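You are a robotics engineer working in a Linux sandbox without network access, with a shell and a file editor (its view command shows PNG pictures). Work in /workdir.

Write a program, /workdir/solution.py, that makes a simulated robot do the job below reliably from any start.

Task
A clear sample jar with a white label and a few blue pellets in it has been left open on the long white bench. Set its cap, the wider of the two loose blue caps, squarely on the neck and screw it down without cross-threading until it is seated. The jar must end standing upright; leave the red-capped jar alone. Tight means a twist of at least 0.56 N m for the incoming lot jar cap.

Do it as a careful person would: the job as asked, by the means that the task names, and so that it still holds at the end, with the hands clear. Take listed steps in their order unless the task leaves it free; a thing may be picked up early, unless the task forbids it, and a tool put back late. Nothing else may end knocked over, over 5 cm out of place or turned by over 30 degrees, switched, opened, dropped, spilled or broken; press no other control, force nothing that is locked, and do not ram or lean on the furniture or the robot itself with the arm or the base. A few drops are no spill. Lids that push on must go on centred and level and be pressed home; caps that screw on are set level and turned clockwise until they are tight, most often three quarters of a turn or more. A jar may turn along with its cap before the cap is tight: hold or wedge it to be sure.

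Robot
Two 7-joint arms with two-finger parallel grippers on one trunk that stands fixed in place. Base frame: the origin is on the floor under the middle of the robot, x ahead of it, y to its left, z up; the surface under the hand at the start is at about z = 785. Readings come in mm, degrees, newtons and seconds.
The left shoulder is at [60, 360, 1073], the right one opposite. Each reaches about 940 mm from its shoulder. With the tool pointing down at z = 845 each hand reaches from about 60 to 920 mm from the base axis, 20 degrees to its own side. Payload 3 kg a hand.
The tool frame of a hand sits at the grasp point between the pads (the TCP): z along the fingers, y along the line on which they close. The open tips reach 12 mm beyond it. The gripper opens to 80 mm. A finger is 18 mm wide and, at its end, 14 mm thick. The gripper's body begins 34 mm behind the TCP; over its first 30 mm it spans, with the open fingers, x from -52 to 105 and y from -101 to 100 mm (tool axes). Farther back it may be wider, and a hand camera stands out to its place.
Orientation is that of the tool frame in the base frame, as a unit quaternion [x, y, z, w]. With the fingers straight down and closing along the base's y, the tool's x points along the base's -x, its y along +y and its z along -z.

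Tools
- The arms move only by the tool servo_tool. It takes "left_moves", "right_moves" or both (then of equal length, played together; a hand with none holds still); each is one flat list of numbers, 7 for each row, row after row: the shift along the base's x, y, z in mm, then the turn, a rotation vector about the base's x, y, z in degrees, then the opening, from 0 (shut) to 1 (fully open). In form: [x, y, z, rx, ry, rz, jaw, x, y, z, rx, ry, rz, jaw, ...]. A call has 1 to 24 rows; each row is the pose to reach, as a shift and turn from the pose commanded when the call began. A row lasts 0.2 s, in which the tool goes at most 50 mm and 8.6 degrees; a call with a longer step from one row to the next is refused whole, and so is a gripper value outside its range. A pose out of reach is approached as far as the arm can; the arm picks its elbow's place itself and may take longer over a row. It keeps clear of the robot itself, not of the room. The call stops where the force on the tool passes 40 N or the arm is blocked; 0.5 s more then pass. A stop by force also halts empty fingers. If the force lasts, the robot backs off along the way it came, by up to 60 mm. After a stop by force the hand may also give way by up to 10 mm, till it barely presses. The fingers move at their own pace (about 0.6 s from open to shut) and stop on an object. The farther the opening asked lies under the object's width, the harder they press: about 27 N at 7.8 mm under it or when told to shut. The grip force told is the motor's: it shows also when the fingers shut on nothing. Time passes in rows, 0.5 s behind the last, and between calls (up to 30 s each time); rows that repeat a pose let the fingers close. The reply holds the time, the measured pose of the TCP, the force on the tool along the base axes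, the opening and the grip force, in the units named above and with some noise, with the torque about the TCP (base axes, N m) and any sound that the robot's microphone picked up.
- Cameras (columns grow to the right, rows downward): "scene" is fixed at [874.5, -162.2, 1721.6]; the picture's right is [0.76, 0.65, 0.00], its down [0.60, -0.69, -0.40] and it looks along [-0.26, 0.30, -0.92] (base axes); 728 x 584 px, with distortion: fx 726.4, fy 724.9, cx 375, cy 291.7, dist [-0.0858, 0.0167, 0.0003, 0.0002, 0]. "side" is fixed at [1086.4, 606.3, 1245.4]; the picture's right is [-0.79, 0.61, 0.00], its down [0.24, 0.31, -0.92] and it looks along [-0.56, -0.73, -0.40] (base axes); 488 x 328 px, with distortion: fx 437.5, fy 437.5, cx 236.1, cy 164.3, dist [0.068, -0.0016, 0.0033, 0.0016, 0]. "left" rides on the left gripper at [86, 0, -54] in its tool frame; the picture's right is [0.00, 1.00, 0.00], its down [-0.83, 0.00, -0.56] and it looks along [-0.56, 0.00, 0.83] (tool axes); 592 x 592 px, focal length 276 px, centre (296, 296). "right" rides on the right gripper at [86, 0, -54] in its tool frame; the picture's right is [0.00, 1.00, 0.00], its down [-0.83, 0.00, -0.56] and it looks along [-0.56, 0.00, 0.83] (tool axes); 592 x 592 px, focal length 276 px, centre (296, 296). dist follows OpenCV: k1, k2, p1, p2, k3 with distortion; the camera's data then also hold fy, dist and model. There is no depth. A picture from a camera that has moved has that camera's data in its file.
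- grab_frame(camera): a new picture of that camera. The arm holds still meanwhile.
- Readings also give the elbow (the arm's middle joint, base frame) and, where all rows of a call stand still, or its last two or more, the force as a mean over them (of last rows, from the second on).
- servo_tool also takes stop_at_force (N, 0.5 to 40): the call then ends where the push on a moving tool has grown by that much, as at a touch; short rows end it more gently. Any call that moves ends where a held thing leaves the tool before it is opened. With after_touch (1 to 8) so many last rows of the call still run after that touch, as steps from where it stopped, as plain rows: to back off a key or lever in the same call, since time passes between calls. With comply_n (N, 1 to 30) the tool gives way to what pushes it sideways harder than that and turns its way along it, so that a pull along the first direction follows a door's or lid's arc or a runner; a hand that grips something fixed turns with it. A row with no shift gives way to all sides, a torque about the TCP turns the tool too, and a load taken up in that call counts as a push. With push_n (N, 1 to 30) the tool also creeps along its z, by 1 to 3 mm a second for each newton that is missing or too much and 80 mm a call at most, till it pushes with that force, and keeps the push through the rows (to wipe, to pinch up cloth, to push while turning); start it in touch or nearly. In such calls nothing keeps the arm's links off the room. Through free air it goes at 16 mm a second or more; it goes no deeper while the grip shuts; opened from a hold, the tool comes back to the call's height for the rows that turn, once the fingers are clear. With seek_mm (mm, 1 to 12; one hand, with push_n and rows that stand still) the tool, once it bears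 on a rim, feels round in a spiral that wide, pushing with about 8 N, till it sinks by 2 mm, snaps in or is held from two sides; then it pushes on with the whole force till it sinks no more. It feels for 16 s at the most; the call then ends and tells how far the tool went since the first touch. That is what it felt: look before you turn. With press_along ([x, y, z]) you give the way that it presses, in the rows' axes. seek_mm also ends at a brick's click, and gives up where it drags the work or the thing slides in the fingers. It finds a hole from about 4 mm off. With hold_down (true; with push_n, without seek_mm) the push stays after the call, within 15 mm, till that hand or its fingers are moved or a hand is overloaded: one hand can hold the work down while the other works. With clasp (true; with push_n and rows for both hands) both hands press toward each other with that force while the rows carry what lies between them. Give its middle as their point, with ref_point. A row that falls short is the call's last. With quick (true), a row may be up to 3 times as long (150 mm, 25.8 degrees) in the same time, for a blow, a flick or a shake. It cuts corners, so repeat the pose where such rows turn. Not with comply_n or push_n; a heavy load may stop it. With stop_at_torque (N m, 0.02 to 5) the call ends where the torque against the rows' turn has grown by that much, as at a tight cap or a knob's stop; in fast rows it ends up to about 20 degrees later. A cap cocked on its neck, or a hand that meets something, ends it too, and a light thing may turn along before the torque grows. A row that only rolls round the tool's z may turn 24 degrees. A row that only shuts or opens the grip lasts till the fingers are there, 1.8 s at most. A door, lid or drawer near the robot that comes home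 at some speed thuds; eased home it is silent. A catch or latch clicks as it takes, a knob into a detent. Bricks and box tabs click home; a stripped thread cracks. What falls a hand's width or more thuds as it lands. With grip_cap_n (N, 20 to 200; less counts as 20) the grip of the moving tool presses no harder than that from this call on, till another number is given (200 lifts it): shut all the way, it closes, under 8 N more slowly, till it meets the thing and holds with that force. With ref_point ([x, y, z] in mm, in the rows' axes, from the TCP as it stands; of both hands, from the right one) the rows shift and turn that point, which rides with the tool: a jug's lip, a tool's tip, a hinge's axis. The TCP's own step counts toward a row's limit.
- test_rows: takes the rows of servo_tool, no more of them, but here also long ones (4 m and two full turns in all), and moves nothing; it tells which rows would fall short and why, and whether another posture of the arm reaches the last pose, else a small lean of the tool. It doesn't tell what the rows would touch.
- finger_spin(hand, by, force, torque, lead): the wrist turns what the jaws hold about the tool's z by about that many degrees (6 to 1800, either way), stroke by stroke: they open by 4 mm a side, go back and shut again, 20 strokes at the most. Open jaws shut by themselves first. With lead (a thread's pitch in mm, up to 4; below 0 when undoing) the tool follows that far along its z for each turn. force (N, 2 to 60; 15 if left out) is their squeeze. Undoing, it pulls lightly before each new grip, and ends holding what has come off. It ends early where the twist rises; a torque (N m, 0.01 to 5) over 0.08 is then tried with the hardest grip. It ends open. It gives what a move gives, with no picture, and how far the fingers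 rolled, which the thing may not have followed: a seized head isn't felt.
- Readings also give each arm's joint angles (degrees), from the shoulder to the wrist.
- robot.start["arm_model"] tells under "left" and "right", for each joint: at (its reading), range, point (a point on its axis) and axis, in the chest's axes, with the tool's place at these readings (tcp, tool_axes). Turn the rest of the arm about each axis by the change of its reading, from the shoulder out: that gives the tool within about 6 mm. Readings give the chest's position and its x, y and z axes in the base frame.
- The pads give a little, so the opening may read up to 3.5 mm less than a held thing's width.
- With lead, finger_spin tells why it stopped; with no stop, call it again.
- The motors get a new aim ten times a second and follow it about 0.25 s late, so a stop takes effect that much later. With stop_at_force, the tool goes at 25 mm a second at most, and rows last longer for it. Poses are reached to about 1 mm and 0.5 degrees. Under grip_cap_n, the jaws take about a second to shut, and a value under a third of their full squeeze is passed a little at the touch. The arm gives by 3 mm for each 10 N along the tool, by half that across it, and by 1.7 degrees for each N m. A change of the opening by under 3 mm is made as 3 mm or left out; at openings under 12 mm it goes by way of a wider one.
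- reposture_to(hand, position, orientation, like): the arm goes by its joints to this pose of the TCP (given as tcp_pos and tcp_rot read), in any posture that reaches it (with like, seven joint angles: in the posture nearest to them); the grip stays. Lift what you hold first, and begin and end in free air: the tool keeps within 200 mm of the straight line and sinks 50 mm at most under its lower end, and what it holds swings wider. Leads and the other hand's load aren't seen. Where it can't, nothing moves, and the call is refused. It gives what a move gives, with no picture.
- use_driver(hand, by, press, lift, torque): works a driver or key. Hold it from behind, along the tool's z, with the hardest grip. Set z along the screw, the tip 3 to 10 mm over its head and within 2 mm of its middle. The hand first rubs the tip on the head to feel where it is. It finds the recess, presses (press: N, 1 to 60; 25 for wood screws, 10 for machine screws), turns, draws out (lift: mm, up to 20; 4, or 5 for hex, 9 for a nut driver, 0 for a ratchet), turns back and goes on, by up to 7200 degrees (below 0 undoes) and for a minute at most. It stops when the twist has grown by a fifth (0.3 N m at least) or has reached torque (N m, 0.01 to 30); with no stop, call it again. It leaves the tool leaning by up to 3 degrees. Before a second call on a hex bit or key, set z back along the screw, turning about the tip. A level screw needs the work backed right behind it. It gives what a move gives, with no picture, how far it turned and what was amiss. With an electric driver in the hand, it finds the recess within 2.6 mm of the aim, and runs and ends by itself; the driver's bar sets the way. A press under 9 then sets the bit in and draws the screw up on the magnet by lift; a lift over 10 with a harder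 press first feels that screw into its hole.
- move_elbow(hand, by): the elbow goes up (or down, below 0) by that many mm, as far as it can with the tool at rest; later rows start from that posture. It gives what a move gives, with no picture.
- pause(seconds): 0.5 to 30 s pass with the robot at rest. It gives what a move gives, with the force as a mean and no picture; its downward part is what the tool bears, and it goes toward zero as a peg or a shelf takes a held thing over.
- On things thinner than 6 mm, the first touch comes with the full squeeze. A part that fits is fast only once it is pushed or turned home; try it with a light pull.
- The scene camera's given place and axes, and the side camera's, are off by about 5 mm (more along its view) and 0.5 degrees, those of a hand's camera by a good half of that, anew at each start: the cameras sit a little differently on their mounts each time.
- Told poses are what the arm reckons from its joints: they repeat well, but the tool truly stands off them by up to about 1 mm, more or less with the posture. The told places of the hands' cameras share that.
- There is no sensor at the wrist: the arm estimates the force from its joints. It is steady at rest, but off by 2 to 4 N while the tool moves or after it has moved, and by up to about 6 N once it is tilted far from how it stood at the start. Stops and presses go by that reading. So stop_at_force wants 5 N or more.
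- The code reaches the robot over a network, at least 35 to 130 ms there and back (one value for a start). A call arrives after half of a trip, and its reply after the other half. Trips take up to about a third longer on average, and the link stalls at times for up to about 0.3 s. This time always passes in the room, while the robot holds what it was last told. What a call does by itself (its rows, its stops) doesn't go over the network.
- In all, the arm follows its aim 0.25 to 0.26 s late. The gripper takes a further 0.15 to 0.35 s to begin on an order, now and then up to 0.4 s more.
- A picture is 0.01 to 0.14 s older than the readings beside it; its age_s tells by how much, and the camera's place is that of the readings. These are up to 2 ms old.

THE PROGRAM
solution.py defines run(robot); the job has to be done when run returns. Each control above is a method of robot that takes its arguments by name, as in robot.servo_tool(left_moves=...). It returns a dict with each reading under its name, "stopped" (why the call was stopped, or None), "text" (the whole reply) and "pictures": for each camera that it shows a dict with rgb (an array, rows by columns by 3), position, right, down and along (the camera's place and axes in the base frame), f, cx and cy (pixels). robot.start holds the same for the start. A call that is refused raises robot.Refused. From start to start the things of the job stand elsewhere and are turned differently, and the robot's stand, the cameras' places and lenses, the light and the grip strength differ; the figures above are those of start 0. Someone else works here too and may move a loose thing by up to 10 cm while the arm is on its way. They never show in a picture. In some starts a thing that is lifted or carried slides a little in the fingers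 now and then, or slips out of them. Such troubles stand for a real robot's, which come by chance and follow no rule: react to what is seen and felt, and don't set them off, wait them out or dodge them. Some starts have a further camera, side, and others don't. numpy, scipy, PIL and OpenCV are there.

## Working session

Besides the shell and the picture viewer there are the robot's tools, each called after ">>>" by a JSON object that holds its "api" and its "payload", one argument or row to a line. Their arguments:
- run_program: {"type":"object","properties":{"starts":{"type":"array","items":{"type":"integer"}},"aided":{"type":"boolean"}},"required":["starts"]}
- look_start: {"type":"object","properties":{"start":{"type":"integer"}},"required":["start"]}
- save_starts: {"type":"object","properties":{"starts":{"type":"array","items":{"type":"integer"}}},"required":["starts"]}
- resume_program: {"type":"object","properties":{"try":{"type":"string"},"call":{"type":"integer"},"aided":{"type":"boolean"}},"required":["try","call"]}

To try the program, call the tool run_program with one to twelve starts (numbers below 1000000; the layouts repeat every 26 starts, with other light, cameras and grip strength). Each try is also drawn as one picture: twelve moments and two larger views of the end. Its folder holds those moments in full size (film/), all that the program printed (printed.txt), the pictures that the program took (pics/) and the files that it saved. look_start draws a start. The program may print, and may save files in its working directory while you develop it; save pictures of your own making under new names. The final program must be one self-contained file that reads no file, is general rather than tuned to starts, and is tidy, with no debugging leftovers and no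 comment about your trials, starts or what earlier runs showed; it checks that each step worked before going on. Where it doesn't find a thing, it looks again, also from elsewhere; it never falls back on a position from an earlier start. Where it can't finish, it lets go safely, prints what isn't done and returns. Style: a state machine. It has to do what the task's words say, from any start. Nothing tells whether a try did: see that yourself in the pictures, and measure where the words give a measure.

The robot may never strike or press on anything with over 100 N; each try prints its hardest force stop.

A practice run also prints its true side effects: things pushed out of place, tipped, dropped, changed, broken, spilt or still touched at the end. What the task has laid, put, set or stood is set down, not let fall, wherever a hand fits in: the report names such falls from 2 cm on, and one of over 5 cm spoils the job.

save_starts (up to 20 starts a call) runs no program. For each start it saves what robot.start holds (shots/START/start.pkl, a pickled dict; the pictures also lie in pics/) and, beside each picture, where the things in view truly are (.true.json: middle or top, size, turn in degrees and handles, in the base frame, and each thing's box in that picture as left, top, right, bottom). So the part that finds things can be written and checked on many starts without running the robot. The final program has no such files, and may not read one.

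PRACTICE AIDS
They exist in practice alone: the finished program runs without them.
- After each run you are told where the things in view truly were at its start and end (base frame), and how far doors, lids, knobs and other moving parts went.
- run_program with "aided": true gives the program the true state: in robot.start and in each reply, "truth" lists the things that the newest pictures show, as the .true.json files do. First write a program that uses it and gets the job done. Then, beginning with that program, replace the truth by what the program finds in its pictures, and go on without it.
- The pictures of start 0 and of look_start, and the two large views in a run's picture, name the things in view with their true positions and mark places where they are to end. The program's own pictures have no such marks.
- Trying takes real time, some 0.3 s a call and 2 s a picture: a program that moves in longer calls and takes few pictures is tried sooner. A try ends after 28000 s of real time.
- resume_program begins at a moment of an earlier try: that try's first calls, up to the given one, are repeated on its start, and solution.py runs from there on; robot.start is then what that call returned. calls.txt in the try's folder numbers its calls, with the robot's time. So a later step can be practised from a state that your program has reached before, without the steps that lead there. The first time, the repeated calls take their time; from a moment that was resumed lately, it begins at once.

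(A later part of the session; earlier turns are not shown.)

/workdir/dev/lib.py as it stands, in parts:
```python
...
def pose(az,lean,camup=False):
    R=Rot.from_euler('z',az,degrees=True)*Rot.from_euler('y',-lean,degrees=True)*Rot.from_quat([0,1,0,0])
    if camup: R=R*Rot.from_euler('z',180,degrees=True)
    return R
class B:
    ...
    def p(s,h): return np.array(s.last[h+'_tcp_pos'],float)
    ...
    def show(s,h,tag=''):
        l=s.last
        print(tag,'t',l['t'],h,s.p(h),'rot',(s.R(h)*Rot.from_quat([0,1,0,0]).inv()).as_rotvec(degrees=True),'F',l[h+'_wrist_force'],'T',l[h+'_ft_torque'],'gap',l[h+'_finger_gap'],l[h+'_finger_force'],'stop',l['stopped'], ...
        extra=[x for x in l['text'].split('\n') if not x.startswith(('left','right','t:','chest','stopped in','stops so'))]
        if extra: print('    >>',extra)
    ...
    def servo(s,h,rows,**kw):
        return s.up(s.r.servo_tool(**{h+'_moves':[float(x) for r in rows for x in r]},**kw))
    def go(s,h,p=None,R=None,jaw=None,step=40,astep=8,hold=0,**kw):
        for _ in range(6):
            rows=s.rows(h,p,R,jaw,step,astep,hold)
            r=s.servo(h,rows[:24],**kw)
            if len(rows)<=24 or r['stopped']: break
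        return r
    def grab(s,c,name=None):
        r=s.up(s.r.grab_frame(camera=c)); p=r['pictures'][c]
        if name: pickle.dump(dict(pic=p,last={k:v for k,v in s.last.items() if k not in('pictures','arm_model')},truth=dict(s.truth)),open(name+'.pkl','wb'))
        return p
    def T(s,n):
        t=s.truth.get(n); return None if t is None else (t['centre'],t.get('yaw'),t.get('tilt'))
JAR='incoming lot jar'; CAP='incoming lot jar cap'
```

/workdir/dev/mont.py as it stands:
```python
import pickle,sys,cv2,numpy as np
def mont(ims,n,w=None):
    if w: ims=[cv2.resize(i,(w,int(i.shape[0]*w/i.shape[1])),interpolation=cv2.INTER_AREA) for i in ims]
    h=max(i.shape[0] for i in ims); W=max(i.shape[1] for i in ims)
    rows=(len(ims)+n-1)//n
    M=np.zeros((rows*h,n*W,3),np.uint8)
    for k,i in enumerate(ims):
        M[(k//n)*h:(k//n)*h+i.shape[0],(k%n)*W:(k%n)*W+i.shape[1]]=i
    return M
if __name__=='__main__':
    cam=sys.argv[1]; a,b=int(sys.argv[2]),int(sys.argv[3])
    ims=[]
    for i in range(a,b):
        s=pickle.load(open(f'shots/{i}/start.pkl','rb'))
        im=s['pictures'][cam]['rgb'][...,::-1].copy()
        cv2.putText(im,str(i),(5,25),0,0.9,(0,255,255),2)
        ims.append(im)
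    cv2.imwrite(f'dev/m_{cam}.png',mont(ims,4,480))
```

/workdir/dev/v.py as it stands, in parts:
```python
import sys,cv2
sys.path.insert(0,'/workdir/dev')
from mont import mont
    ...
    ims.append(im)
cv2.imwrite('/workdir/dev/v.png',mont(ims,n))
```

>>> {"api": "resume_program", "payload": {
  "try": "004_start11",
  "call": 10,
  "aided": true
}}

```text
start 11: the program ran to its end; ended at 63 s after 70 calls; force stops 0; side effects: lot jar/cap is still touched; picture: runs/009_start11/film.png
truly, at the start (base frame, mm): incoming lot jar middle [722.0, 7.0, 827.0], turned 35.0 degrees; incoming lot jar cap middle [730.0, -100.0, 792.0], turned -90.0 degrees; retain jar cap middle [845.0, -435.0, 856.0], turned -90.0 degrees; retain jar middle [845.0, -435.0, 822.0], turned -90.0 degrees; gloss meter button middle [930.0, -120.0, 859.0], slid to -0.0 (shut 0.0, open 4.0); colour meter power switch middle [955.0, -233.0, 829.0], turned to -0.0 degrees (shut 0.0, open 24.0)
truly, at the end (base frame, mm): incoming lot jar middle [723.0, 7.0, 827.0], turned 35.0 degrees; incoming lot jar cap middle [720.0, 7.0, 898.0], turned -90.0 degrees; gauge top drawer middle [757.0, -30.0, 666.0], slid to 0.0 (shut 0.0, open 410.0); gloss meter middle [930.0, -120.0, 820.0], turned -90.0 degrees; test block middle [975.0, 80.0, 791.0], turned 96.0 degrees; test block middle [975.0, 140.0, 791.0], turned 78.0 degrees; sample cup middle [1020.0, -10.0, 821.0], turned -90.0 degrees; test block middle [975.0, 200.0, 791.0], turned 60.0 degrees; white reference tile middle [1030.0, -120.0, 789.0], turned -90.0 degrees; test plaque middle [1060.0, 100.0, 787.0], turned -75.0 degrees; gauge third drawer middle [755.0, -30.0, 522.0], slid to 0.0 (shut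 0.0, open 410.0); test plaque middle [1060.0, 180.0, 787.0], turned -75.0 degrees; lab spatula middle [1150.0, -10.0, 791.0], turned -2.0 degrees; hardness tester power switch middle [1030.0, 309.0, 974.0], turned to -0.0 degrees (shut 0.0, open 24.0); stepped colour chip middle [1130.0, -120.0, 787.0], turned -82.0 degrees
truly, parts that move: gloss meter button slides from 0 (shut) to 4 (open) mm: -0 at the start, -0 to -0 on the way, -0 at the end; colour meter power switch turns from 0 (shut) to 24 (open) degrees: -0 at the start, -0 to -0 on the way, -0 at the end; gauge top drawer slides from 0 (shut) to 410 (open) mm: 0 at the start, 0 to 0 on the way, 0 at the end; gauge third drawer slides from 0 (shut) to 410 (open) mm: 0 at the start, 0 to 0 on the way, 0 at the end; hardness tester power switch turns from 0 (shut) to 24 (open) degrees: -0 at the start, -0 to -0 on the way, -0 at the end
882.3] [0.3, -1.3, 6.0] ([732.0, 7.0, 877.0], -90.0, 0) ([722.0, 7.0, 827.0], 35.0, 0)
  up [732.2   7.  903.4] [-0.4, -1.0, 1.2] ([732.0, 7.0, 898.0], -90.0, 0) ([722.0, 7.0, 827.0], 35.0, 0)
OFF (0, 8) ([722.0, 15.0, 884.0], -90.0, 0) ([722.0, 7.0, 827.0], 35.0, 0)
[722.2  15.2 882.4] [0.2, -2.4, 2.2]  ([722.0, 16.0, 878.0], -90.0, 0) ([722.0, 7.0, 828.0], 35.0, 0)
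[722.4  15.4 882.3] [-0.6, -3.1, 7.0] ([722.0, 16.0, 877.0], -90.0, 0) ([722.0, 7.0, 827.0], 35.0, 0)
  up [722.2  14.8 903.6] [1.3, -2.1, 2.0] ([722.0, 15.0, 899.0], -90.0, 0) ([722.0, 7.0, 827.0], 35.0, 0)
OFF (-6, 0) ([717.0, 8.0, 885.0], -90.0, 0) ([722.0, 7.0, 827.0], 35.0, 0)
[717.2   7.5 882.2] [-1.7, -1.4, 1.5]  ([717.0, 8.0, 877.0], -90.0, 0) ([722.0, 7.0, 828.0], 35.0, 0)
[717.2   7.7 882.2] [-3.0, -2.3, 7.6] ([717.0, 8.0, 877.0], -90.0, 0) ([722.0, 7.0, 828.0], 35.0, 0)
  up [715.9   7.1 902.8] [-1.0, -2.3, -0.1] ([716.0, 7.0, 898.0], -90.0, 0) ([722.0, 7.0, 827.0], 35.0, 0)
OFF (0, -5) ([721.0, 3.0, 885.0], -90.0, 0) ([722.0, 7.0, 827.0], 35.0, 0)
[722.    3.  882.4] [-1.2, -2.1, 1.9]  ([722.0, 3.0, 878.0], -90.0, 0) ([722.0, 7.0, 828.0], 35.0, 0)
[722.    2.9 882.2] [-2.2, -2.0, 6.2] ([722.0, 3.0, 877.0], -90.0, 0) ([722.0, 7.0, 828.0], 35.0, 0)
  up [722.1   2.6 903.5] [-0.8, -1.4, 0.9] ([722.0, 3.0, 899.0], -90.0, 0) ([722.0, 7.0, 827.0], 35.0, 0)
OFF (4, 0) ([725.0, 7.0, 885.0], -90.0, 0) ([722.0, 7.0, 827.0], 35.0, 0)
[725.7   7.3 882.2] [-1.4, -1.6, 2.7]  ([726.0, 7.0, 877.0], -90.0, 0) ([722.0, 7.0, 827.0], 35.0, 0)
[725.8   7.3 882.1] [-1.8, -1.9, 5.7] ([726.0, 8.0, 877.0], -90.0, 0) ([722.0, 7.0, 827.0], 35.0, 0)
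  up [725.6   6.8 903.7] [-1.4, -1.3, 0.7] ([725.0, 7.0, 899.0], -90.0, 0) ([722.0, 7.0, 827.0], 35.0, 0)
OFF (0, 3) ([722.0, 11.0, 885.0], -90.0, 0) ([722.0, 7.0, 827.0], 35.0, 0)
[722.2   9.8 882.4] [0.4, -0.7, 2.1]  ([722.0, 10.0, 877.0], -90.0, 0) ([723.0, 7.0, 828.0], 35.0, 0)
[722.6   9.9 882.3] [-0.4, -1.6, 5.1] ([723.0, 10.0, 877.0], -90.0, 0) ([723.0, 7.0, 827.0], 35.0, 0)
  up [722.7   9.5 904.1] [-1.4, -0.4, 0.5] ([722.0, 10.0, 899.0], -90.0, 0) ([723.0, 7.0, 827.0], 35.0, 0)
OFF (-2, 0) ([721.0, 7.0, 885.0], -90.0, 1) ([723.0, 7.0, 827.0], 35.0, 0)
[721.4   6.5 882.5] [-1.0, -0.2, 2.0]  ([721.0, 7.0, 877.0], -90.0, 0) ([723.0, 7.0, 828.0], 35.0, 0)
[721.8   6.8 882.4] [-1.2, -0.4, 5.8] ([722.0, 7.0, 877.0], -90.0, 0) ([723.0, 7.0, 828.0], 35.0, 0)
  up [720.4   6.2 902.9] [-1.2, -1.9, 0.5] ([720.0, 7.0, 898.0], -90.0, 1) ([723.0, 7.0, 827.0], 35.0, 0)
```

```bash
cd /workdir; cat > dev/e7.py <<'E'
def run(robot):
    b=B(robot); b.jaw['right']=0
    D=pose(90,0)
    for off in [(3,2)]:
        b.grab('right'); jar=np.array(b.truth[JAR]['centre']); 
        b.go('right',[jar[0]+off[0],jar[1]+off[1],890],D); b.go('right',[jar[0]+off[0],jar[1]+off[1],890],D); b.grab('right'); print('OFF',off,b.T(CAP),b.T(JAR))
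        b.servo('right',[[0,0,-1.5*(i+1),0,0,0,0] for i in range(14)],stop_at_force=6); b.grab('right'); print(b.p('right'),b.last['right_wrist_force'],(b.last['stopped'] or '')[:17],b.T(CAP),b.T(JAR))
        b.servo('right',[[0,0,0,0,0,0,0]]*5,push_n=8,seek_mm=6); b.show('right'); b.grab('right'); print(b.p('right'),b.last['right_wrist_force'],b.T(CAP),b.T(JAR))
E
cat dev/lib.py dev/e7.py > solution.py
```

```text
(no output)
```

>>> {"api": "resume_program", "payload": {
  "try": "004_start11",
  "call": 10,
  "aided": true
}}

```text
start 11: the program ran to its end; ended at 33 s after 8 calls; force stops 0; side effects: lot jar/cap is still touched; picture: runs/010_start11/film.png
truly, at the start (base frame, mm): incoming lot jar middle [722.0, 7.0, 827.0], turned 35.0 degrees; incoming lot jar cap middle [730.0, -100.0, 792.0], turned -90.0 degrees; retain jar cap middle [845.0, -435.0, 856.0], turned -90.0 degrees; retain jar middle [845.0, -435.0, 822.0], turned -90.0 degrees; gloss meter button middle [930.0, -120.0, 859.0], slid to -0.0 (shut 0.0, open 4.0); colour meter power switch middle [955.0, -233.0, 829.0], turned to -0.0 degrees (shut 0.0, open 24.0)
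truly, at the end (base frame, mm): incoming lot jar middle [717.0, 10.0, 828.0], turned 36.0 degrees; incoming lot jar cap middle [721.0, 15.0, 877.0], turned -88.0 degrees; gauge top drawer middle [757.0, -30.0, 666.0], slid to 0.0 (shut 0.0, open 410.0); gloss meter middle [930.0, -120.0, 820.0], turned -90.0 degrees; test block middle [975.0, 80.0, 791.0], turned 96.0 degrees; test block middle [975.0, 140.0, 791.0], turned 78.0 degrees; sample cup middle [1020.0, -10.0, 821.0], turned -90.0 degrees; test block middle [975.0, 200.0, 791.0], turned 60.0 degrees; white reference tile middle [1030.0, -120.0, 789.0], turned -90.0 degrees; test plaque middle [1060.0, 100.0, 787.0], turned -75.0 degrees; gauge third drawer middle [755.0, -30.0, 522.0], slid to 0.0 (shut 0.0, open 410.0); test plaque middle [1060.0, 180.0, 787.0], turned -75.0 degrees; lab spatula middle [1150.0, -10.0, 791.0], turned -2.0 degrees; hardness tester power switch middle [1030.0, 309.0, 974.0], turned to -0.0 degrees (shut 0.0, open 24.0); stepped colour chip middle [1130.0, -120.0, 787.0], turned -82.0 degrees; test plaque middle [1150.0, 100.0, 787.0], turned -80.0 degrees
truly, parts that move: gloss meter button slides from 0 (shut) to 4 (open) mm: -0 at the start, -0 to -0 on the way, -0 at the end; colour meter power switch turns from 0 (shut) to 24 (open) degrees: -0 at the start, -0 to -0 on the way, -0 at the end; gauge top drawer slides from 0 (shut) to 410 (open) mm: 0 at the start, 0 to 0 on the way, 0 at the end; gauge third drawer slides from 0 (shut) to 410 (open) mm: 0 at the start, 0 to 0 on the way, 0 at the end; hardness tester power switch turns from 0 (shut) to 24 (open) degrees: -0 at the start, -0 to -0 on the way, -0 at the end
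OFF (3, 2) ([725.0, 10.0, 885.0], -90.0, 0) ([722.0, 7.0, 827.0], 35.0, 0)
[724.9   9.4 882.3] [0.7, -1.0, 1.1]  ([725.0, 10.0, 877.0], -90.0, 0) ([722.0, 7.0, 827.0], 35.0, 0)
 t 33.2 right [721.1  14.6 882.4] rot [-0.13  0.51 91.94] F [-3.4, -5.1, 9.9] T [0.23, -0.07, 0.09] gap 54.6 31.7 stop None q [20.0, 52.4, 14.8, 67.6, -13.6, 62.0, -56.3]
    >> ['the right tool went since the first touch: [-3.7, 5.2, 0.2]']
[721.1  14.6 882.4] [-3.4, -5.1, 9.9] ([721.0, 15.0, 877.0], -88.0, 1) ([717.0, 10.0, 828.0], 36.0, 1)
```

```bash
cd /workdir; cat > dev/p1.py <<'E'
import numpy as np, cv2, pickle
from scipy.spatial.transform import Rotation as Rot
np.set_printoptions(precision=1,suppress=True,linewidth=200)
JAR='incoming lot jar'; CAP='incoming lot jar cap'
DOWN=Rot.from_quat([0,1,0,0]); BENCH=785.
def attitude(yaw,lean): return Rot.from_euler('ZY',[yaw,-lean],degrees=True)*DOWN
def at(xy,z): return np.array([xy[0],xy[1],z],float)
class Hand:
    def __init__(s,job,name):
        s.job=job; s.name=name; s.jaw=1.; s.yaw=0.; s.lean=0.
    def get(s,k): return s.job.now[s.name+'_'+k]
    @property
    def pos(s): return np.array(s.get('tcp_pos'),float)
    @property
    def rot(s): return Rot.from_quat(s.get('tcp_rot'))
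    def sync(s):
        y,z=s.rot.apply([[0,1,0],[0,0,1]])
        a=np.degrees(np.arctan2(-y[0],y[1])); s.yaw+=(a-s.yaw+180)%360-180
        s.lean=np.degrees(np.arctan2(z[0]*y[1]-z[1]*y[0],-z[2]))
    def send(s,rows,**kw):
        r=s.job.robot.servo_tool(**{s.name+'_moves':[float(v) for row in rows for v in (*row,s.jaw)]},**kw)
        s.job.now.update(r); s.sync()
        if r['stopped']: print('   STOP',s.name,r['stopped'][:90])
        return r['stopped']
    def move(s,pos=None,yaw=None,lean=None,step=35,turn=7.5,**kw):
        goal=np.r_[s.pos if pos is None else pos,s.yaw if yaw is None else yaw,s.lean if lean is None else lean]
        for _ in range(8):
            here=np.r_[s.pos,s.yaw,s.lean]; d=goal-here
            n=max(1,int(np.ceil(max(np.linalg.norm(d[:3])/step,np.linalg.norm(d[3:])/turn))))
            rows=[]
            for k in range(1,min(n,20)+1):
                w=here+d*k/n
                rows.append(np.r_[w[:3]-here[:3],(attitude(*w[3:])*s.rot.inv()).as_rotvec(degrees=True)])
            st=s.send(rows,**kw)
            if st or n<=20: return st
    def jaws(s,j):
        s.jaw=j; s.send([np.zeros(6)]*2); return s.get('finger_gap')
class Job:
    def __init__(s,robot):
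        s.robot=robot; s.now=dict(robot.start); s.L=Hand(s,'left'); s.R=Hand(s,'right'); s.truth={}; s.n=0; s.take(robot.start)
    def take(s,r):
        for t in r.get('truth') or []: s.truth[t['name']]=t
    def look(s,cam,tag):
        r=s.robot.grab_frame(camera=cam); s.now.update(r); s.take(r); s.n+=1
        pickle.dump(dict(pic=r['pictures'][cam],now={k:v for k,v in s.now.items() if k not in('pictures','arm_model')},truth=dict(s.truth)),open('v%02d_%s.pkl'%(s.n,tag),'wb'))
        h=s.L if cam=='left' else s.R
        f=lambda n:(s.truth[n]['centre'],s.truth[n]['yaw'],s.truth[n]['tilt']) if n in s.truth else None
        print('%-10s t%.0f'%(tag,r['t']),h.pos,'%.0f %.0f'%(h.yaw,h.lean),'gap',h.get('finger_gap'),h.get('finger_force'),'cap',f(CAP),'jar',f(JAR))
    def xy(s,n): return np.array(s.truth[n]['centre'][:2],float)
    def run(s):
        L,R=s.L,s.R
        W=np.array([720.,0]); P=np.array([720.,-210]); A,Bq=55.,145.
        R.move(at([640,-200],1000)); s.look('right','survey')
        L.move(at([600,260],1040),0,0); s.look('left','survey')
        # park the cap
        for _ in range(3):
            c=s.xy(CAP); j=s.xy(JAR); d=j-c
            yaw=np.degrees(np.arctan2(d[1],d[0])) if np.linalg.norm(d)<170 else 40
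            lean=15 if np.linalg.norm(c-[60,-360])>765 or np.linalg.norm(d)<110 else 0
            R.move(at(c,925),yaw,lean); s.look('right','caphigh')
            if np.linalg.norm(s.xy(CAP)-c)>5 or np.linalg.norm(s.xy(JAR)-j)>5: continue
            R.move(at(c,840)); s.look('right','caplow')
            if np.linalg.norm(s.xy(CAP)-c)<5: break
            R.move(at(c,925))
        zc=799.5+lean/10
        R.move(at(c,zc),step=10); R.jaws(0); s.look('right','capgrip')
        R.move(at(c,zc+12),step=10); R.move(at(P,zc+12),A,lean,step=25); s.look('right','capcarry')
        R.move(at(P,zc-2),step=3,stop_at_force=6); p1=R.pos; y1=R.rot.apply([0,1,0]); R.jaws(1)
        R.move(at(P,925)); R.move(at(P,925),Bq,0); s.look('right','capparked')
        # fetch the jar
        for _ in range(3):
            j=s.xy(JAR); r=np.linalg.norm(j-[60,360]); yawL=float(np.interp(r,[780,880],[105,135]))
            z=attitude(yawL,-75).apply([0,0,1]); g=at(j,835)-5*z
            L.move(g-z*90+[0,0,100],yawL,-75); s.look('left','jarhigh')
            if np.linalg.norm(s.xy(JAR)-j)>5: continue
            L.move(g-z*70); s.look('left','jarpre')
            if np.linalg.norm(s.xy(JAR)-j)<5: break
            L.move(L.pos+[0,0,100])
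        home=j
        L.move(g,step=12); s.look('left','jarin'); L.jaws(0); s.look('left','jargrip')
        z2=attitude(105,-75).apply([0,0,1]); gW=at(W,835)-5*z2
        L.move(g+[0,0,6],step=5); L.move(gW+[0,0,6],105,-75,step=20); s.look('left','jarcarry')
        L.move(gW-[0,0,2],step=2,stop_at_force=6); L.jaws(1); L.move(gW-z2*70,step=20); s.look('left','jarleft'); L.move(gW-z2*170)
        # centre the jar
        R.move(at(W,930),A,0); s.look('right','jartop'); j=s.xy(JAR)
        R.move(at(j,845),step=15); R.jaws(0); ja=R.pos; ya=R.rot.apply([0,1,0]); s.look('right','jarA'); R.jaws(1)
        R.move(at(j,845),Bq,0); R.jaws(0); jb=R.pos; yb=R.rot.apply([0,1,0]); s.look('right','jarB'); R.jaws(1)
        axis=np.linalg.solve([ya[:2],yb[:2]],[ya[:2]@ja[:2],yb[:2]@jb[:2]]); print('axis',axis)
        R.move(at(j,930)); s.look('right','jarref')
        # pick
        R.move(at(P,925),Bq,0); s.look('right','cap2high'); c=s.xy(CAP)
        R.move(at(c,840)); s.look('right','cap2low'); R.move(at(c,799.5),step=10); R.jaws(0); p2=R.pos; y2=R.rot.apply([0,1,0]); s.look('right','capref')
        cc=np.linalg.solve([y1[:2],y2[:2]],[y1[:2]@p1[:2],y2[:2]@p2[:2]]); off=cc-p2[:2]; print('cap offset',off)
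        dz=p2[2]-BENCH
        R.move(at(c,900),step=20); s.look('right','caplift'); R.move(at(axis-off,900),Bq,0,step=25); s.look('right','capover')
        R.move(at(axis-off,873+dz),Bq,0,step=6)
        for _ in range(3):
            e=axis-off-R.pos[:2]; print('  err',e)
            if np.linalg.norm(e)<0.3: break
            R.send([np.r_[e,0,0,0,0]])
        s.look('right','capnear')
        R.send([[0,0,-1.5*k,0,0,0] for k in range(1,11)],stop_at_force=6); print('  err',axis-off-R.pos[:2],'bottom',R.pos[2]-dz); s.look('right','capset')
        if R.pos[2]-dz>864:
            print('MISSED'); R.move(R.pos+[0,0,30]); return
        R.send([np.zeros(6)]*3,push_n=12)
        for k in range(2):
            R.send([[0,0,0,0,0,-7.5*k] for k in range(1,15)],push_n=15); s.look('right','rundown')
        R.jaws(1); print(R.pos); R.move(R.pos+[0,0,70]); s.look('right','capped'); j=s.xy(JAR)
        zr=attitude(125,40).apply([0,0,1])
        R.move(at(j,867)-zr*130,125,40)
        g=at(j,835)-5*z2; L.move(g-z2*70,105,-75); s.look('left','holdpre'); L.move(g,step=12); L.jaws(0); s.look('left','hold'); s.look('right','turnpre')
        j=s.xy(JAR)
        R.move(at(j,867)-zr*4,step=15); s.look('right','turnin')
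        for stroke in range(5):
            R.jaws(0); t0=np.array([R.get('ft_torque')[2],L.get('ft_torque')[2],L.yaw]); done=False
            for k in range(8):
                z=R.rot.apply([0,0,1])
                R.send([[0,0,0,0,0,-2.5],[0,0,0,0,0,-5],[0,0,0,0,0,-5]],ref_point=[float(v) for v in z*4])
                t=np.array([R.get('ft_torque')[2],L.get('ft_torque')[2],L.yaw])-t0
                est=np.array([t[0],-t[1],-t[2]/1.7]); print('   %.0f'%R.yaw,np.round(est*100))
                if est.mean()>0.9: done=True; break
            s.look('right','stroke'); R.jaws(1)
            if done: break
            R.move(at(j,867)-zr*4,125,40)
        R.move(R.pos-R.rot.apply([0,0,1])*100); s.look('right','tight'); R.move(at([620,-300],1000),60,0)
        z=attitude(yawL,-75).apply([0,0,1]); g=at(home,835)-5*z
        L.move(L.pos+[0,0,6],step=5); L.move(g+[0,0,6],yawL,-75,step=20); s.look('left','backcarry')
        L.move(g-[0,0,2],step=2,stop_at_force=6); L.jaws(1); L.move(g-z*70,step=20); s.look('left','backleft'); L.move(L.pos+[-30,30,100])
def run(robot): Job(robot).run()
E
cp dev/p1.py solution.py
```

```text
(no output)
```

>>> {"api": "run_program", "payload": {
  "starts": [0],
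  "aided": true
}}

```text
start 0: the program crashed; ended at 1 s after 2 calls; force stops 0; side effects: none; picture: runs/011_start0/film.png
truly, at the start (base frame, mm): incoming lot jar middle [877.0, 130.0, 827.0], turned -132.0 degrees; incoming lot jar cap middle [780.0, -100.0, 792.0], turned -90.0 degrees; retain jar cap middle [895.0, -435.0, 856.0], turned -90.0 degrees; gloss meter button middle [980.0, -120.0, 859.0], slid to -0.0 (shut 0.0, open 4.0); retain jar middle [895.0, -435.0, 822.0], turned -90.0 degrees; gloss meter middle [980.0, -120.0, 820.0], turned -90.0 degrees
truly, at the end (base frame, mm): incoming lot jar middle [877.0, 130.0, 827.0], turned -132.0 degrees; incoming lot jar cap middle [780.0, -100.0, 792.0], turned -90.0 degrees; retain jar cap middle [895.0, -435.0, 856.0], turned -90.0 degrees; gloss meter button middle [980.0, -120.0, 859.0], slid to -0.0 (shut 0.0, open 4.0); retain jar middle [895.0, -435.0, 822.0], turned -90.0 degrees; gloss meter middle [980.0, -120.0, 820.0], turned -90.0 degrees; colour meter power switch middle [1005.0, -233.0, 829.0], turned to -0.0 degrees (shut 0.0, open 24.0); gauge top drawer middle [807.0, -30.0, 666.0], slid to 0.0 (shut 0.0, open 410.0); colour meter start button middle [1006.0, -376.0, 830.0], slid to -0.0 (shut 0.0, open 4.0)
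truly, parts that move: gloss meter button slides from 0 (shut) to 4 (open) mm: -0 at the start, -0 to -0 on the way, -0 at the end; colour meter power switch turns from 0 (shut) to 24 (open) degrees: -0 at the start, -0 to -0 on the way, -0 at the end; gauge top drawer slides from 0 (shut) to 410 (open) mm: 0 at the start, 0 to 0 on the way, 0 at the end; colour meter start button slides from 0 (shut) to 4 (open) mm: -0 at the start, -0 to -0 on the way, -0 at the end
Traceback (most recent call last):
  File "solution.py", line 129, in run
    def run(robot): Job(robot).run()
                    ~~~~~~~~~~~~~~^^
  File "solution.py", line 53, in run
    R.move(at([640,-200],1000)); s.look('right','survey')
                                 ~~~~~~^^^^^^^^^^^^^^^^^^
  File "solution.py", line 48, in look
    print('%-10s t%.0f'%(tag,r['t']),h.pos,'%.0f %.0f'%(h.yaw,h.lean),'gap',h.get('finger_gap'),h.get('finger_force'),'cap',f(CAP),'jar',f(JAR))
                             ~^^^^^
KeyError: 't'
```

```bash
cd /workdir; sed -i "s/(tag,r\['t'\])/(tag,s.now['t'])/" dev/p1.py; cp dev/p1.py solution.py
```

```text
(no output)
```

>>> {"api": "run_program", "payload": {
  "starts": [0],
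  "aided": true
}}

```text
start 0: the program ran to its end; ended at 217 s after 152 calls; force stops 1, the hardest at 40 N; side effects: lot jar was pushed out of place; lot jar is still touched; picture: runs/012_start0/film.png
truly, at the start (base frame, mm): incoming lot jar middle [877.0, 130.0, 827.0], turned -132.0 degrees; incoming lot jar cap middle [780.0, -100.0, 792.0], turned -90.0 degrees; retain jar cap middle [895.0, -435.0, 856.0], turned -90.0 degrees; gloss meter button middle [980.0, -120.0, 859.0], slid to -0.0 (shut 0.0, open 4.0); retain jar middle [895.0, -435.0, 822.0], turned -90.0 degrees; gloss meter middle [980.0, -120.0, 820.0], turned -90.0 degrees
truly, at the end (base frame, mm): incoming lot jar middle [624.0, -297.0, 964.0], turned 157.0 degrees; incoming lot jar cap middle [722.0, -215.0, 792.0], turned -81.0 degrees; test block middle [1025.0, 200.0, 791.0], turned 60.0 degrees; test block middle [1025.0, 140.0, 791.0], turned 78.0 degrees; test block middle [1025.0, 80.0, 791.0], turned 96.0 degrees; hardness tester knob middle [1100.0, 370.0, 966.0], slid to -0.0 (shut 0.0, open 28.0); retain jar cap middle [895.0, -435.0, 856.0], turned -90.0 degrees; test bar middle [950.0, 506.0, 831.0], turned -90.0 degrees; test plaque middle [1110.0, 180.0, 787.0], turned -75.0 degrees; retain jar middle [895.0, -435.0, 822.0], turned -90.0 degrees; test plaque middle [1110.0, 100.0, 787.0], turned -75.0 degrees; hardness tester middle [1133.0, 355.0, 935.0], turned -90.0 degrees; test bar middle [950.0, 540.0, 831.0], turned -90.0 degrees; sample cup middle [1070.0, -10.0, 821.0], turned -90.0 degrees; gauge top drawer middle [807.0, -30.0, 666.0], slid to 0.0 (shut 0.0, open 410.0); plain bar rack middle [950.0, 540.0, 800.0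], turned -90.0 degrees
truly, parts that move: gloss meter button slides from 0 (shut) to 4 (open) mm: -0 at the start, -0 to -0 on the way, -0 at the end; colour meter power switch turns from 0 (shut) to 24 (open) degrees: -0 at the start, -0 to -0 on the way, -0 at the end; gauge top drawer slides from 0 (shut) to 410 (open) mm: 0 at the start, 0 to 0 on the way, 0 at the end; colour meter start button slides from 0 (shut) to 4 (open) mm: -0 at the start, -0 to -0 on the way, -0 at the end; colour meter calibrate button slides from 0 (shut) to 4 (open) mm: -0 at the start, -0 to -0 on the way, -0 at the end; gauge third drawer slides from 0 (shut) to 410 (open) mm: 0 at the start, 0 to 0 on the way, 0 at the end; hardness tester knob slides from 0 (shut) to 28 (open) mm: -0 at the start, -0 to -0 on the way, -0 at the end
, -81.0, 0) jar ([758.0, -56.0, 944.0], -153.0, 39)
hold       t100 [719.2   2.2 835.4] 105 -75 gap 0.0 19.8 cap ([722.0, -215.0, 792.0], -81.0, 0) jar ([758.0, -55.0, 943.0], -153.0, 39)
turnpre    t100 [767.6 -69.6 966.3] 124 40 gap 0.0 0.1 cap ([722.0, -215.0, 792.0], -81.0, 0) jar ([758.0, -55.0, 943.0], -153.0, 39)
turnin     t103 [762.6 -61.5 873.4] 123 40 gap 1.6 0.0 cap ([722.0, -215.0, 792.0], -81.0, 0) jar ([751.0, -42.0, 853.0], -152.0, 46)
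   118 [-7. -2. -0.]
   114 [19. 12. -0.]
   108 [ 2. 13. -0.]
   103 [14. -3. -0.]
   99 [22. 10. -0.]
   94 [54. 11. -0.]
   89 [52. -5. -0.]
   84 [16. 22. -0.]
stroke     t114 [760.5 -63.2 873.9] 84 40 gap 0.0 20.2 cap ([722.0, -215.0, 792.0], -81.0, 0) jar ([752.0, -42.0, 855.0], -176.0, 45)
   119 [ 35. -13.  -0.]
   115 [ 40. -13.  -0.]
   110 [42. -8. -0.]
   105 [50.  6. -0.]
   100 [60.  2. -0.]
   95 [71.  1. -0.]
   90 [65. -5. -0.]
   86 [ 88. -15.  -0.]
stroke     t134 [757.5 -60.3 870.8] 86 40 gap 0.0 16.5 cap ([722.0, -215.0, 792.0], -81.0, 0) jar ([750.0, -38.0, 854.0], -173.0, 47)
   119 [46.  9. -0.]
   115 [41. -3. -0.]
   109 [ 50. -10.  -0.]
   105 [46. -8. -0.]
   100 [ 58. -24.  -0.]
   95 [ 55. -17.  -0.]
   90 [ 82. -16.  -0.]
   85 [ 93. -21.  -0.]
stroke     t154 [757.9 -58.5 870.9] 85 40 gap 0.0 20.6 cap ([722.0, -215.0, 792.0], -81.0, 0) jar ([750.0, -36.0, 854.0], -172.0, 47)
   STOP right stopped in row 1 (right hand): the force on the tool passed its limit at 40 N (the reading
   119 [  7. -13.  -0.]
   114 [ 9. -7. -0.]
   109 [-1. -7. -0.]
   104 [ 14. -13.  -0.]
   99 [ 11. -17.  -0.]
   94 [ 35. -15.  -0.]
   89 [15. -8. -0.]
   84 [ 43. -17.  -0.]
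stroke     t174 [760.7 -57.2 873.1] 84 40 gap 0.0 20.5 cap ([722.0, -215.0, 792.0], -81.0, 0) jar ([754.0, -35.0, 855.0], -171.0, 46)
   120 [-2.  7. -0.]
   115 [32.  8. -0.]
   110 [26. 14. -0.]
   105 [25. 13. -0.]
   100 [28. 14. -0.]
   95 [33. 17. -0.]
   90 [25.  1. -0.]
   85 [ 54. -12.  -0.]
stroke     t194 [758.4 -58.2 870.8] 85 40 gap 0.0 15.2 cap ([722.0, -215.0, 792.0], -81.0, 0) jar ([752.0, -35.0, 854.0], -172.0, 47)
tight      t204 [765.  -66.2 883.6] 125 40 gap 7.7 0.1 cap ([722.0, -215.0, 792.0], -81.0, 0) jar ([750.0, -44.0, 862.0], -141.0, 47)
backcarry  t211 [873.8 133.4 842.3] 126 -75 gap 0.0 19.6 cap ([722.0, -215.0, 792.0], -81.0, 0) jar ([624.0, -297.0, 965.0], 157.0, 3)
backleft   t216 [834.5 189.4 854.4] 126 -75 gap 80.0 0.1 cap ([722.0, -215.0, 792.0], -81.0, 0) jar ([624.0, -297.0, 964.0], 157.0, 3)
```

```bash
cd /workdir; cut -c1-170 runs/012_start0/printed.txt
```

```text
survey     t1 [ 640.  -199.7 1000.2] 0 0 gap 80.0 0.1 cap ([780.0, -100.0, 792.0], -90.0, 0) jar ([877.0, 130.0, 827.0], -132.0, 0)
survey     t3 [ 600.4  260.5 1039.9] 0 -0 gap 80.0 0.2 cap ([780.0, -100.0, 792.0], -90.0, 0) jar ([877.0, 130.0, 827.0], -132.0, 0)
caphigh    t5 [779.6 -99.5 925. ] 40 15 gap 80.0 0.1 cap ([780.0, -100.0, 792.0], -90.0, 0) jar ([877.0, 130.0, 827.0], -132.0, 0)
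caplow     t6 [ 781.1 -100.2  839.8] 40 15 gap 80.0 0.1 cap ([780.0, -100.0, 792.0], -90.0, 0) jar ([877.0, 130.0, 827.0], -132.0, 0)
capgrip    t10 [779.5 -99.9 800.8] 40 15 gap 54.7 26.9 cap ([780.0, -100.0, 793.0], -90.0, 0) jar ([877.0, 130.0, 827.0], -132.0, 0)
capcarry   t12 [ 719.9 -210.3  812.2] 55 15 gap 54.7 27.0 cap ([721.0, -211.0, 804.0], -75.0, 1) jar ([877.0, 130.0, 827.0], -132.0, 0)
   STOP right stopped in row 5 (right hand): the force on the tool changed by as much as was asked; the 
capparked  t20 [ 720.3 -209.   925. ] 145 0 gap 79.7 0.1 cap ([721.0, -210.0, 792.0], -75.0, 0) jar ([877.0, 130.0, 827.0], -132.0, 0)
jarhigh    t25 [823.1 204.9 960. ] 126 -75 gap 80.0 0.1 cap ([721.0, -210.0, 792.0], -75.0, 0) jar ([877.0, 130.0, 827.0], -132.0, 0)
jarpre     t27 [834.9 188.9 854.9] 126 -75 gap 80.0 0.1 cap ([721.0, -210.0, 792.0], -75.0, 0) jar ([877.0, 130.0, 827.0], -132.0, 0)
jarin      t29 [873.7 134.1 835. ] 126 -75 gap 80.0 0.1 cap ([721.0, -210.0, 792.0], -75.0, 0) jar ([877.0, 130.0, 827.0], -132.0, 0)
jargrip    t31 [873.6 133.8 835.3] 126 -75 gap 53.8 26.3 cap ([721.0, -210.0, 792.0], -75.0, 0) jar ([876.0, 129.0, 828.0], -131.0, 0)
jarcarry   t34 [719.    4.7 842.8] 105 -75 gap 53.8 25.9 cap ([721.0, -210.0, 792.0], -75.0, 0) jar ([720.0, -1.0, 834.0], -152.0, 0)
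jarleft    t39 [700.8  70.5 854.8] 105 -75 gap 79.7 0.2 cap ([721.0, -210.0, 792.0], -75.0, 0) jar ([720.0, -1.0, 827.0], -152.0, 0)
jartop     t44 [720.1  -0.9 930.2] 55 -0 gap 79.7 0.0 cap ([721.0, -210.0, 792.0], -75.0, 0) jar ([720.0, -1.0, 827.0], -152.0, 0)
jarA       t47 [719.7  -1.6 845. ] 55 -0 gap 55.4 26.7 cap ([721.0, -210.0, 792.0], -75.0, 0) jar ([721.0, -2.0, 828.0], -152.0, 0)
jarB       t54 [719.8  -1.4 844.6] 145 0 gap 55.4 26.6 cap ([721.0, -210.0, 792.0], -75.0, 0) jar ([720.0, -2.0, 827.0], -152.0, 0)
axis [719.8  -1.4]
jarref     t56 [720.2  -1.3 929.4] 145 0 gap 80.0 0.0 cap ([721.0, -210.0, 792.0], -75.0, 0) jar ([720.0, -2.0, 827.0], -152.0, 0)
cap2high   t58 [ 720.1 -208.7  926.2] 145 0 gap 80.0 0.1 cap ([721.0, -210.0, 792.0], -75.0, 0) jar ([720.0, -2.0, 827.0], -152.0, 0)
cap2low    t60 [ 721.1 -211.1  839.1] 145 0 gap 80.0 0.2 cap ([721.0, -210.0, 792.0], -75.0, 0) jar ([720.0, -2.0, 827.0], -152.0, 0)
capref     t63 [ 721.4 -209.4  799.8] 145 0 gap 55.4 27.0 cap ([721.0, -210.0, 793.0], -75.0, 0) jar ([720.0, -2.0, 827.0], -152.0, 0)
cap offset [-0.4  0.3]
   STOP right stopped in row 5 (right hand): the held thing left the tool; the commanded pose is now the
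caplift    t65 [ 720.5 -209.8  868.6] 145 -0 gap 0.6 0.1 cap ([722.0, -215.0, 792.0], -81.0, 0) jar ([720.0, -2.0, 827.0], -152.0, 0)
capover    t67 [720.5  -3.2 899.8] 145 -0 gap 0.0 20.6 cap ([722.0, -215.0, 792.0], -81.0, 0) jar ([720.0, -2.0, 827.0], -152.0, 0)
  err [ 0.4 -1.6]
  err [-0.2 -0.1]
capnear    t69 [720.4  -1.6 888. ] 145 0 gap 0.0 20.6 cap ([722.0, -215.0, 792.0], -81.0, 0) jar ([720.0, -2.0, 827.0], -152.0, 0)
  err [0.  0.7] bottom 857.8000000000001
capset     t72 [720.2  -2.4 872.6] 145 0 gap 0.0 19.9 cap ([722.0, -215.0, 792.0], -81.0, 0) jar ([720.0, -2.0, 827.0], -152.0, 0)
rundown    t77 [722.7  -1.5 855.3] 40 1 gap 0.0 20.5 cap ([722.0, -215.0, 792.0], -81.0, 0) jar ([723.0, -2.0, 827.0], 120.0, 0)
rundown    t80 [722.6  -1.2 855.2] -64 0 gap 0.0 19.9 cap ([722.0, -215.0, 792.0], -81.0, 0) jar ([723.0, -1.0, 827.0], 16.0, 0)
[722.7  -1.2 855.7]
capped     t88 [719.8  -1.7 914.5] -65 0 gap 0.0 0.0 cap ([722.0, -215.0, 792.0], -81.0, 0) jar ([720.0, -2.0, 887.0], 16.0, 1)
holdpre    t96 [700.5  68.6 854.7] 105 -75 gap 79.7 0.1 cap ([722.0, -215.0, 792.0], -81.0, 0) jar ([758.0, -56.0, 944.0], -153.0, 39)
hold       t100 [719.2   2.2 835.4] 105 -75 gap 0.0 19.8 cap ([722.0, -215.0, 792.0], -81.0, 0) jar ([758.0, -55.0, 943.0], -153.0, 39)
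turnpre    t100 [767.6 -69.6 966.3] 124 40 gap 0.0 0.1 cap ([722.0, -215.0, 792.0], -81.0, 0) jar ([758.0, -55.0, 943.0], -153.0, 39)
turnin     t103 [762.6 -61.5 873.4] 123 40 gap 1.6 0.0 cap ([722.0, -215.0, 792.0], -81.0, 0) jar ([751.0, -42.0, 853.0], -152.0, 46)
   118 [-7. -2. -0.]
   114 [19. 12. -0.]
   108 [ 2. 13. -0.]
   103 [14. -3. -0.]
   99 [22. 10. -0.]
   94 [54. 11. -0.]
   89 [52. -5. -0.]
   84 [16. 22. -0.]
stroke     t114 [760.5 -63.2 873.9] 84 40 gap 0.0 20.2 cap ([722.0, -215.0, 792.0], -81.0, 0) jar ([752.0, -42.0, 855.0], -176.0, 45)
   119 [ 35. -13.  -0.]
   115 [ 40. -13.  -0.]
   110 [42. -8. -0.]
   105 [50.  6. -0.]
   100 [60.  2. -0.]
   95 [71.  1. -0.]
   90 [65. -5. -0.]
   86 [ 88. -15.  -0.]
stroke     t134 [757.5 -60.3 870.8] 86 40 gap 0.0 16.5 cap ([722.0, -215.0, 792.0], -81.0, 0) jar ([750.0, -38.0, 854.0], -173.0, 47)
   119 [46.  9. -0.]
   115 [41. -3. -0.]
   109 [ 50. -10.  -0.]
   105 [46. -8. -0.]
   100 [ 58. -24.  -0.]
   95 [ 55. -17.  -0.]
   90 [ 82. -16.  -0.]
   85 [ 93. -21.  -0.]
stroke     t154 [757.9 -58.5 870.9] 85 40 gap 0.0 20.6 cap ([722.0, -215.0, 792.0], -81.0, 0) jar ([750.0, -36.0, 854.0], -172.0, 47)
   STOP right stopped in row 1 (right hand): the force on the tool passed its limit at 40 N (the reading
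   119 [  7. -13.  -0.]
   114 [ 9. -7. -0.]
   109 [-1. -7. -0.]
   104 [ 14. -13.  -0.]
   99 [ 11. -17.  -0.]
   94 [ 35. -15.  -0.]
   89 [15. -8. -0.]
   84 [ 43. -17.  -0.]
stroke     t174 [760.7 -57.2 873.1] 84 40 gap 0.0 20.5 cap ([722.0, -215.0, 792.0], -81.0, 0) jar ([754.0, -35.0, 855.0], -171.0, 46)
   120 [-2.  7. -0.]
   115 [32.  8. -0.]
   110 [26. 14. -0.]
   105 [25. 13. -0.]
   100 [28. 14. -0.]
   95 [33. 17. -0.]
   90 [25.  1. -0.]
   85 [ 54. -12.  -0.]
stroke     t194 [758.4 -58.2 870.8] 85 40 gap 0.0 15.2 cap ([722.0, -215.0, 792.0], -81.0, 0) jar ([752.0, -35.0, 854.0], -172.0, 47)
tight      t204 [765.  -66.2 883.6] 125 40 gap 7.7 0.1 cap ([722.0, -215.0, 792.0], -81.0, 0) jar ([750.0, -44.0, 862.0], -141.0, 47)
backcarry  t211 [873.8 133.4 842.3] 126 -75 gap 0.0 19.6 cap ([722.0, -215.0, 792.0], -81.0, 0) jar ([624.0, -297.0, 965.0], 157.0, 3)
backleft   t216 [834.5 189.4 854.4] 126 -75 gap 80.0 0.1 cap ([722.0, -215.0, 792.0], -81.0, 0) jar ([624.0, -297.0, 964.0], 157.0, 3)
```

```bash
cd /workdir; cat > dev/vp.py <<'E'
import sys,cv2,pickle,glob
sys.path.insert(0,'/workdir/dev')
from mont import mont
n=int(sys.argv[1]); w=int(sys.argv[2]); ims=[]
for a in sys.argv[3:]:
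    f,*c=a.split(':'); f=sorted(glob.glob(f))[0]; im=pickle.load(open(f,'rb'))['pic']['rgb'][...,::-1].copy()
    if c:
        x0,y0,x1,y1=map(int,c[0].split(',')); im=im[y0:y1,x0:x1]
    im=cv2.resize(im,(w,int(im.shape[0]*w/im.shape[1])),interpolation=cv2.INTER_CUBIC if w>im.shape[1] else cv2.INTER_AREA)
    cv2.putText(im,'/'.join(f.split('/')[-2:]),(3,14),0,0.45,(0,255,255),1)
    ims.append(im)
cv2.imwrite('/workdir/dev/v.png',mont(ims,n))
E
D=runs/012_start0; python3 dev/vp.py 4 440 "$D/v01*" "$D/v02*" "$D/*_caplow*" "$D/*capparked*" "$D/*jarhigh*" "$D/*jarpre*" "$D/*jarin*" "$D/*jarleft*" "$D/*jartop*" "$D/*jarref*" "$D/*jarB*" "$D/*capref*"
```

```text
(no output)
```

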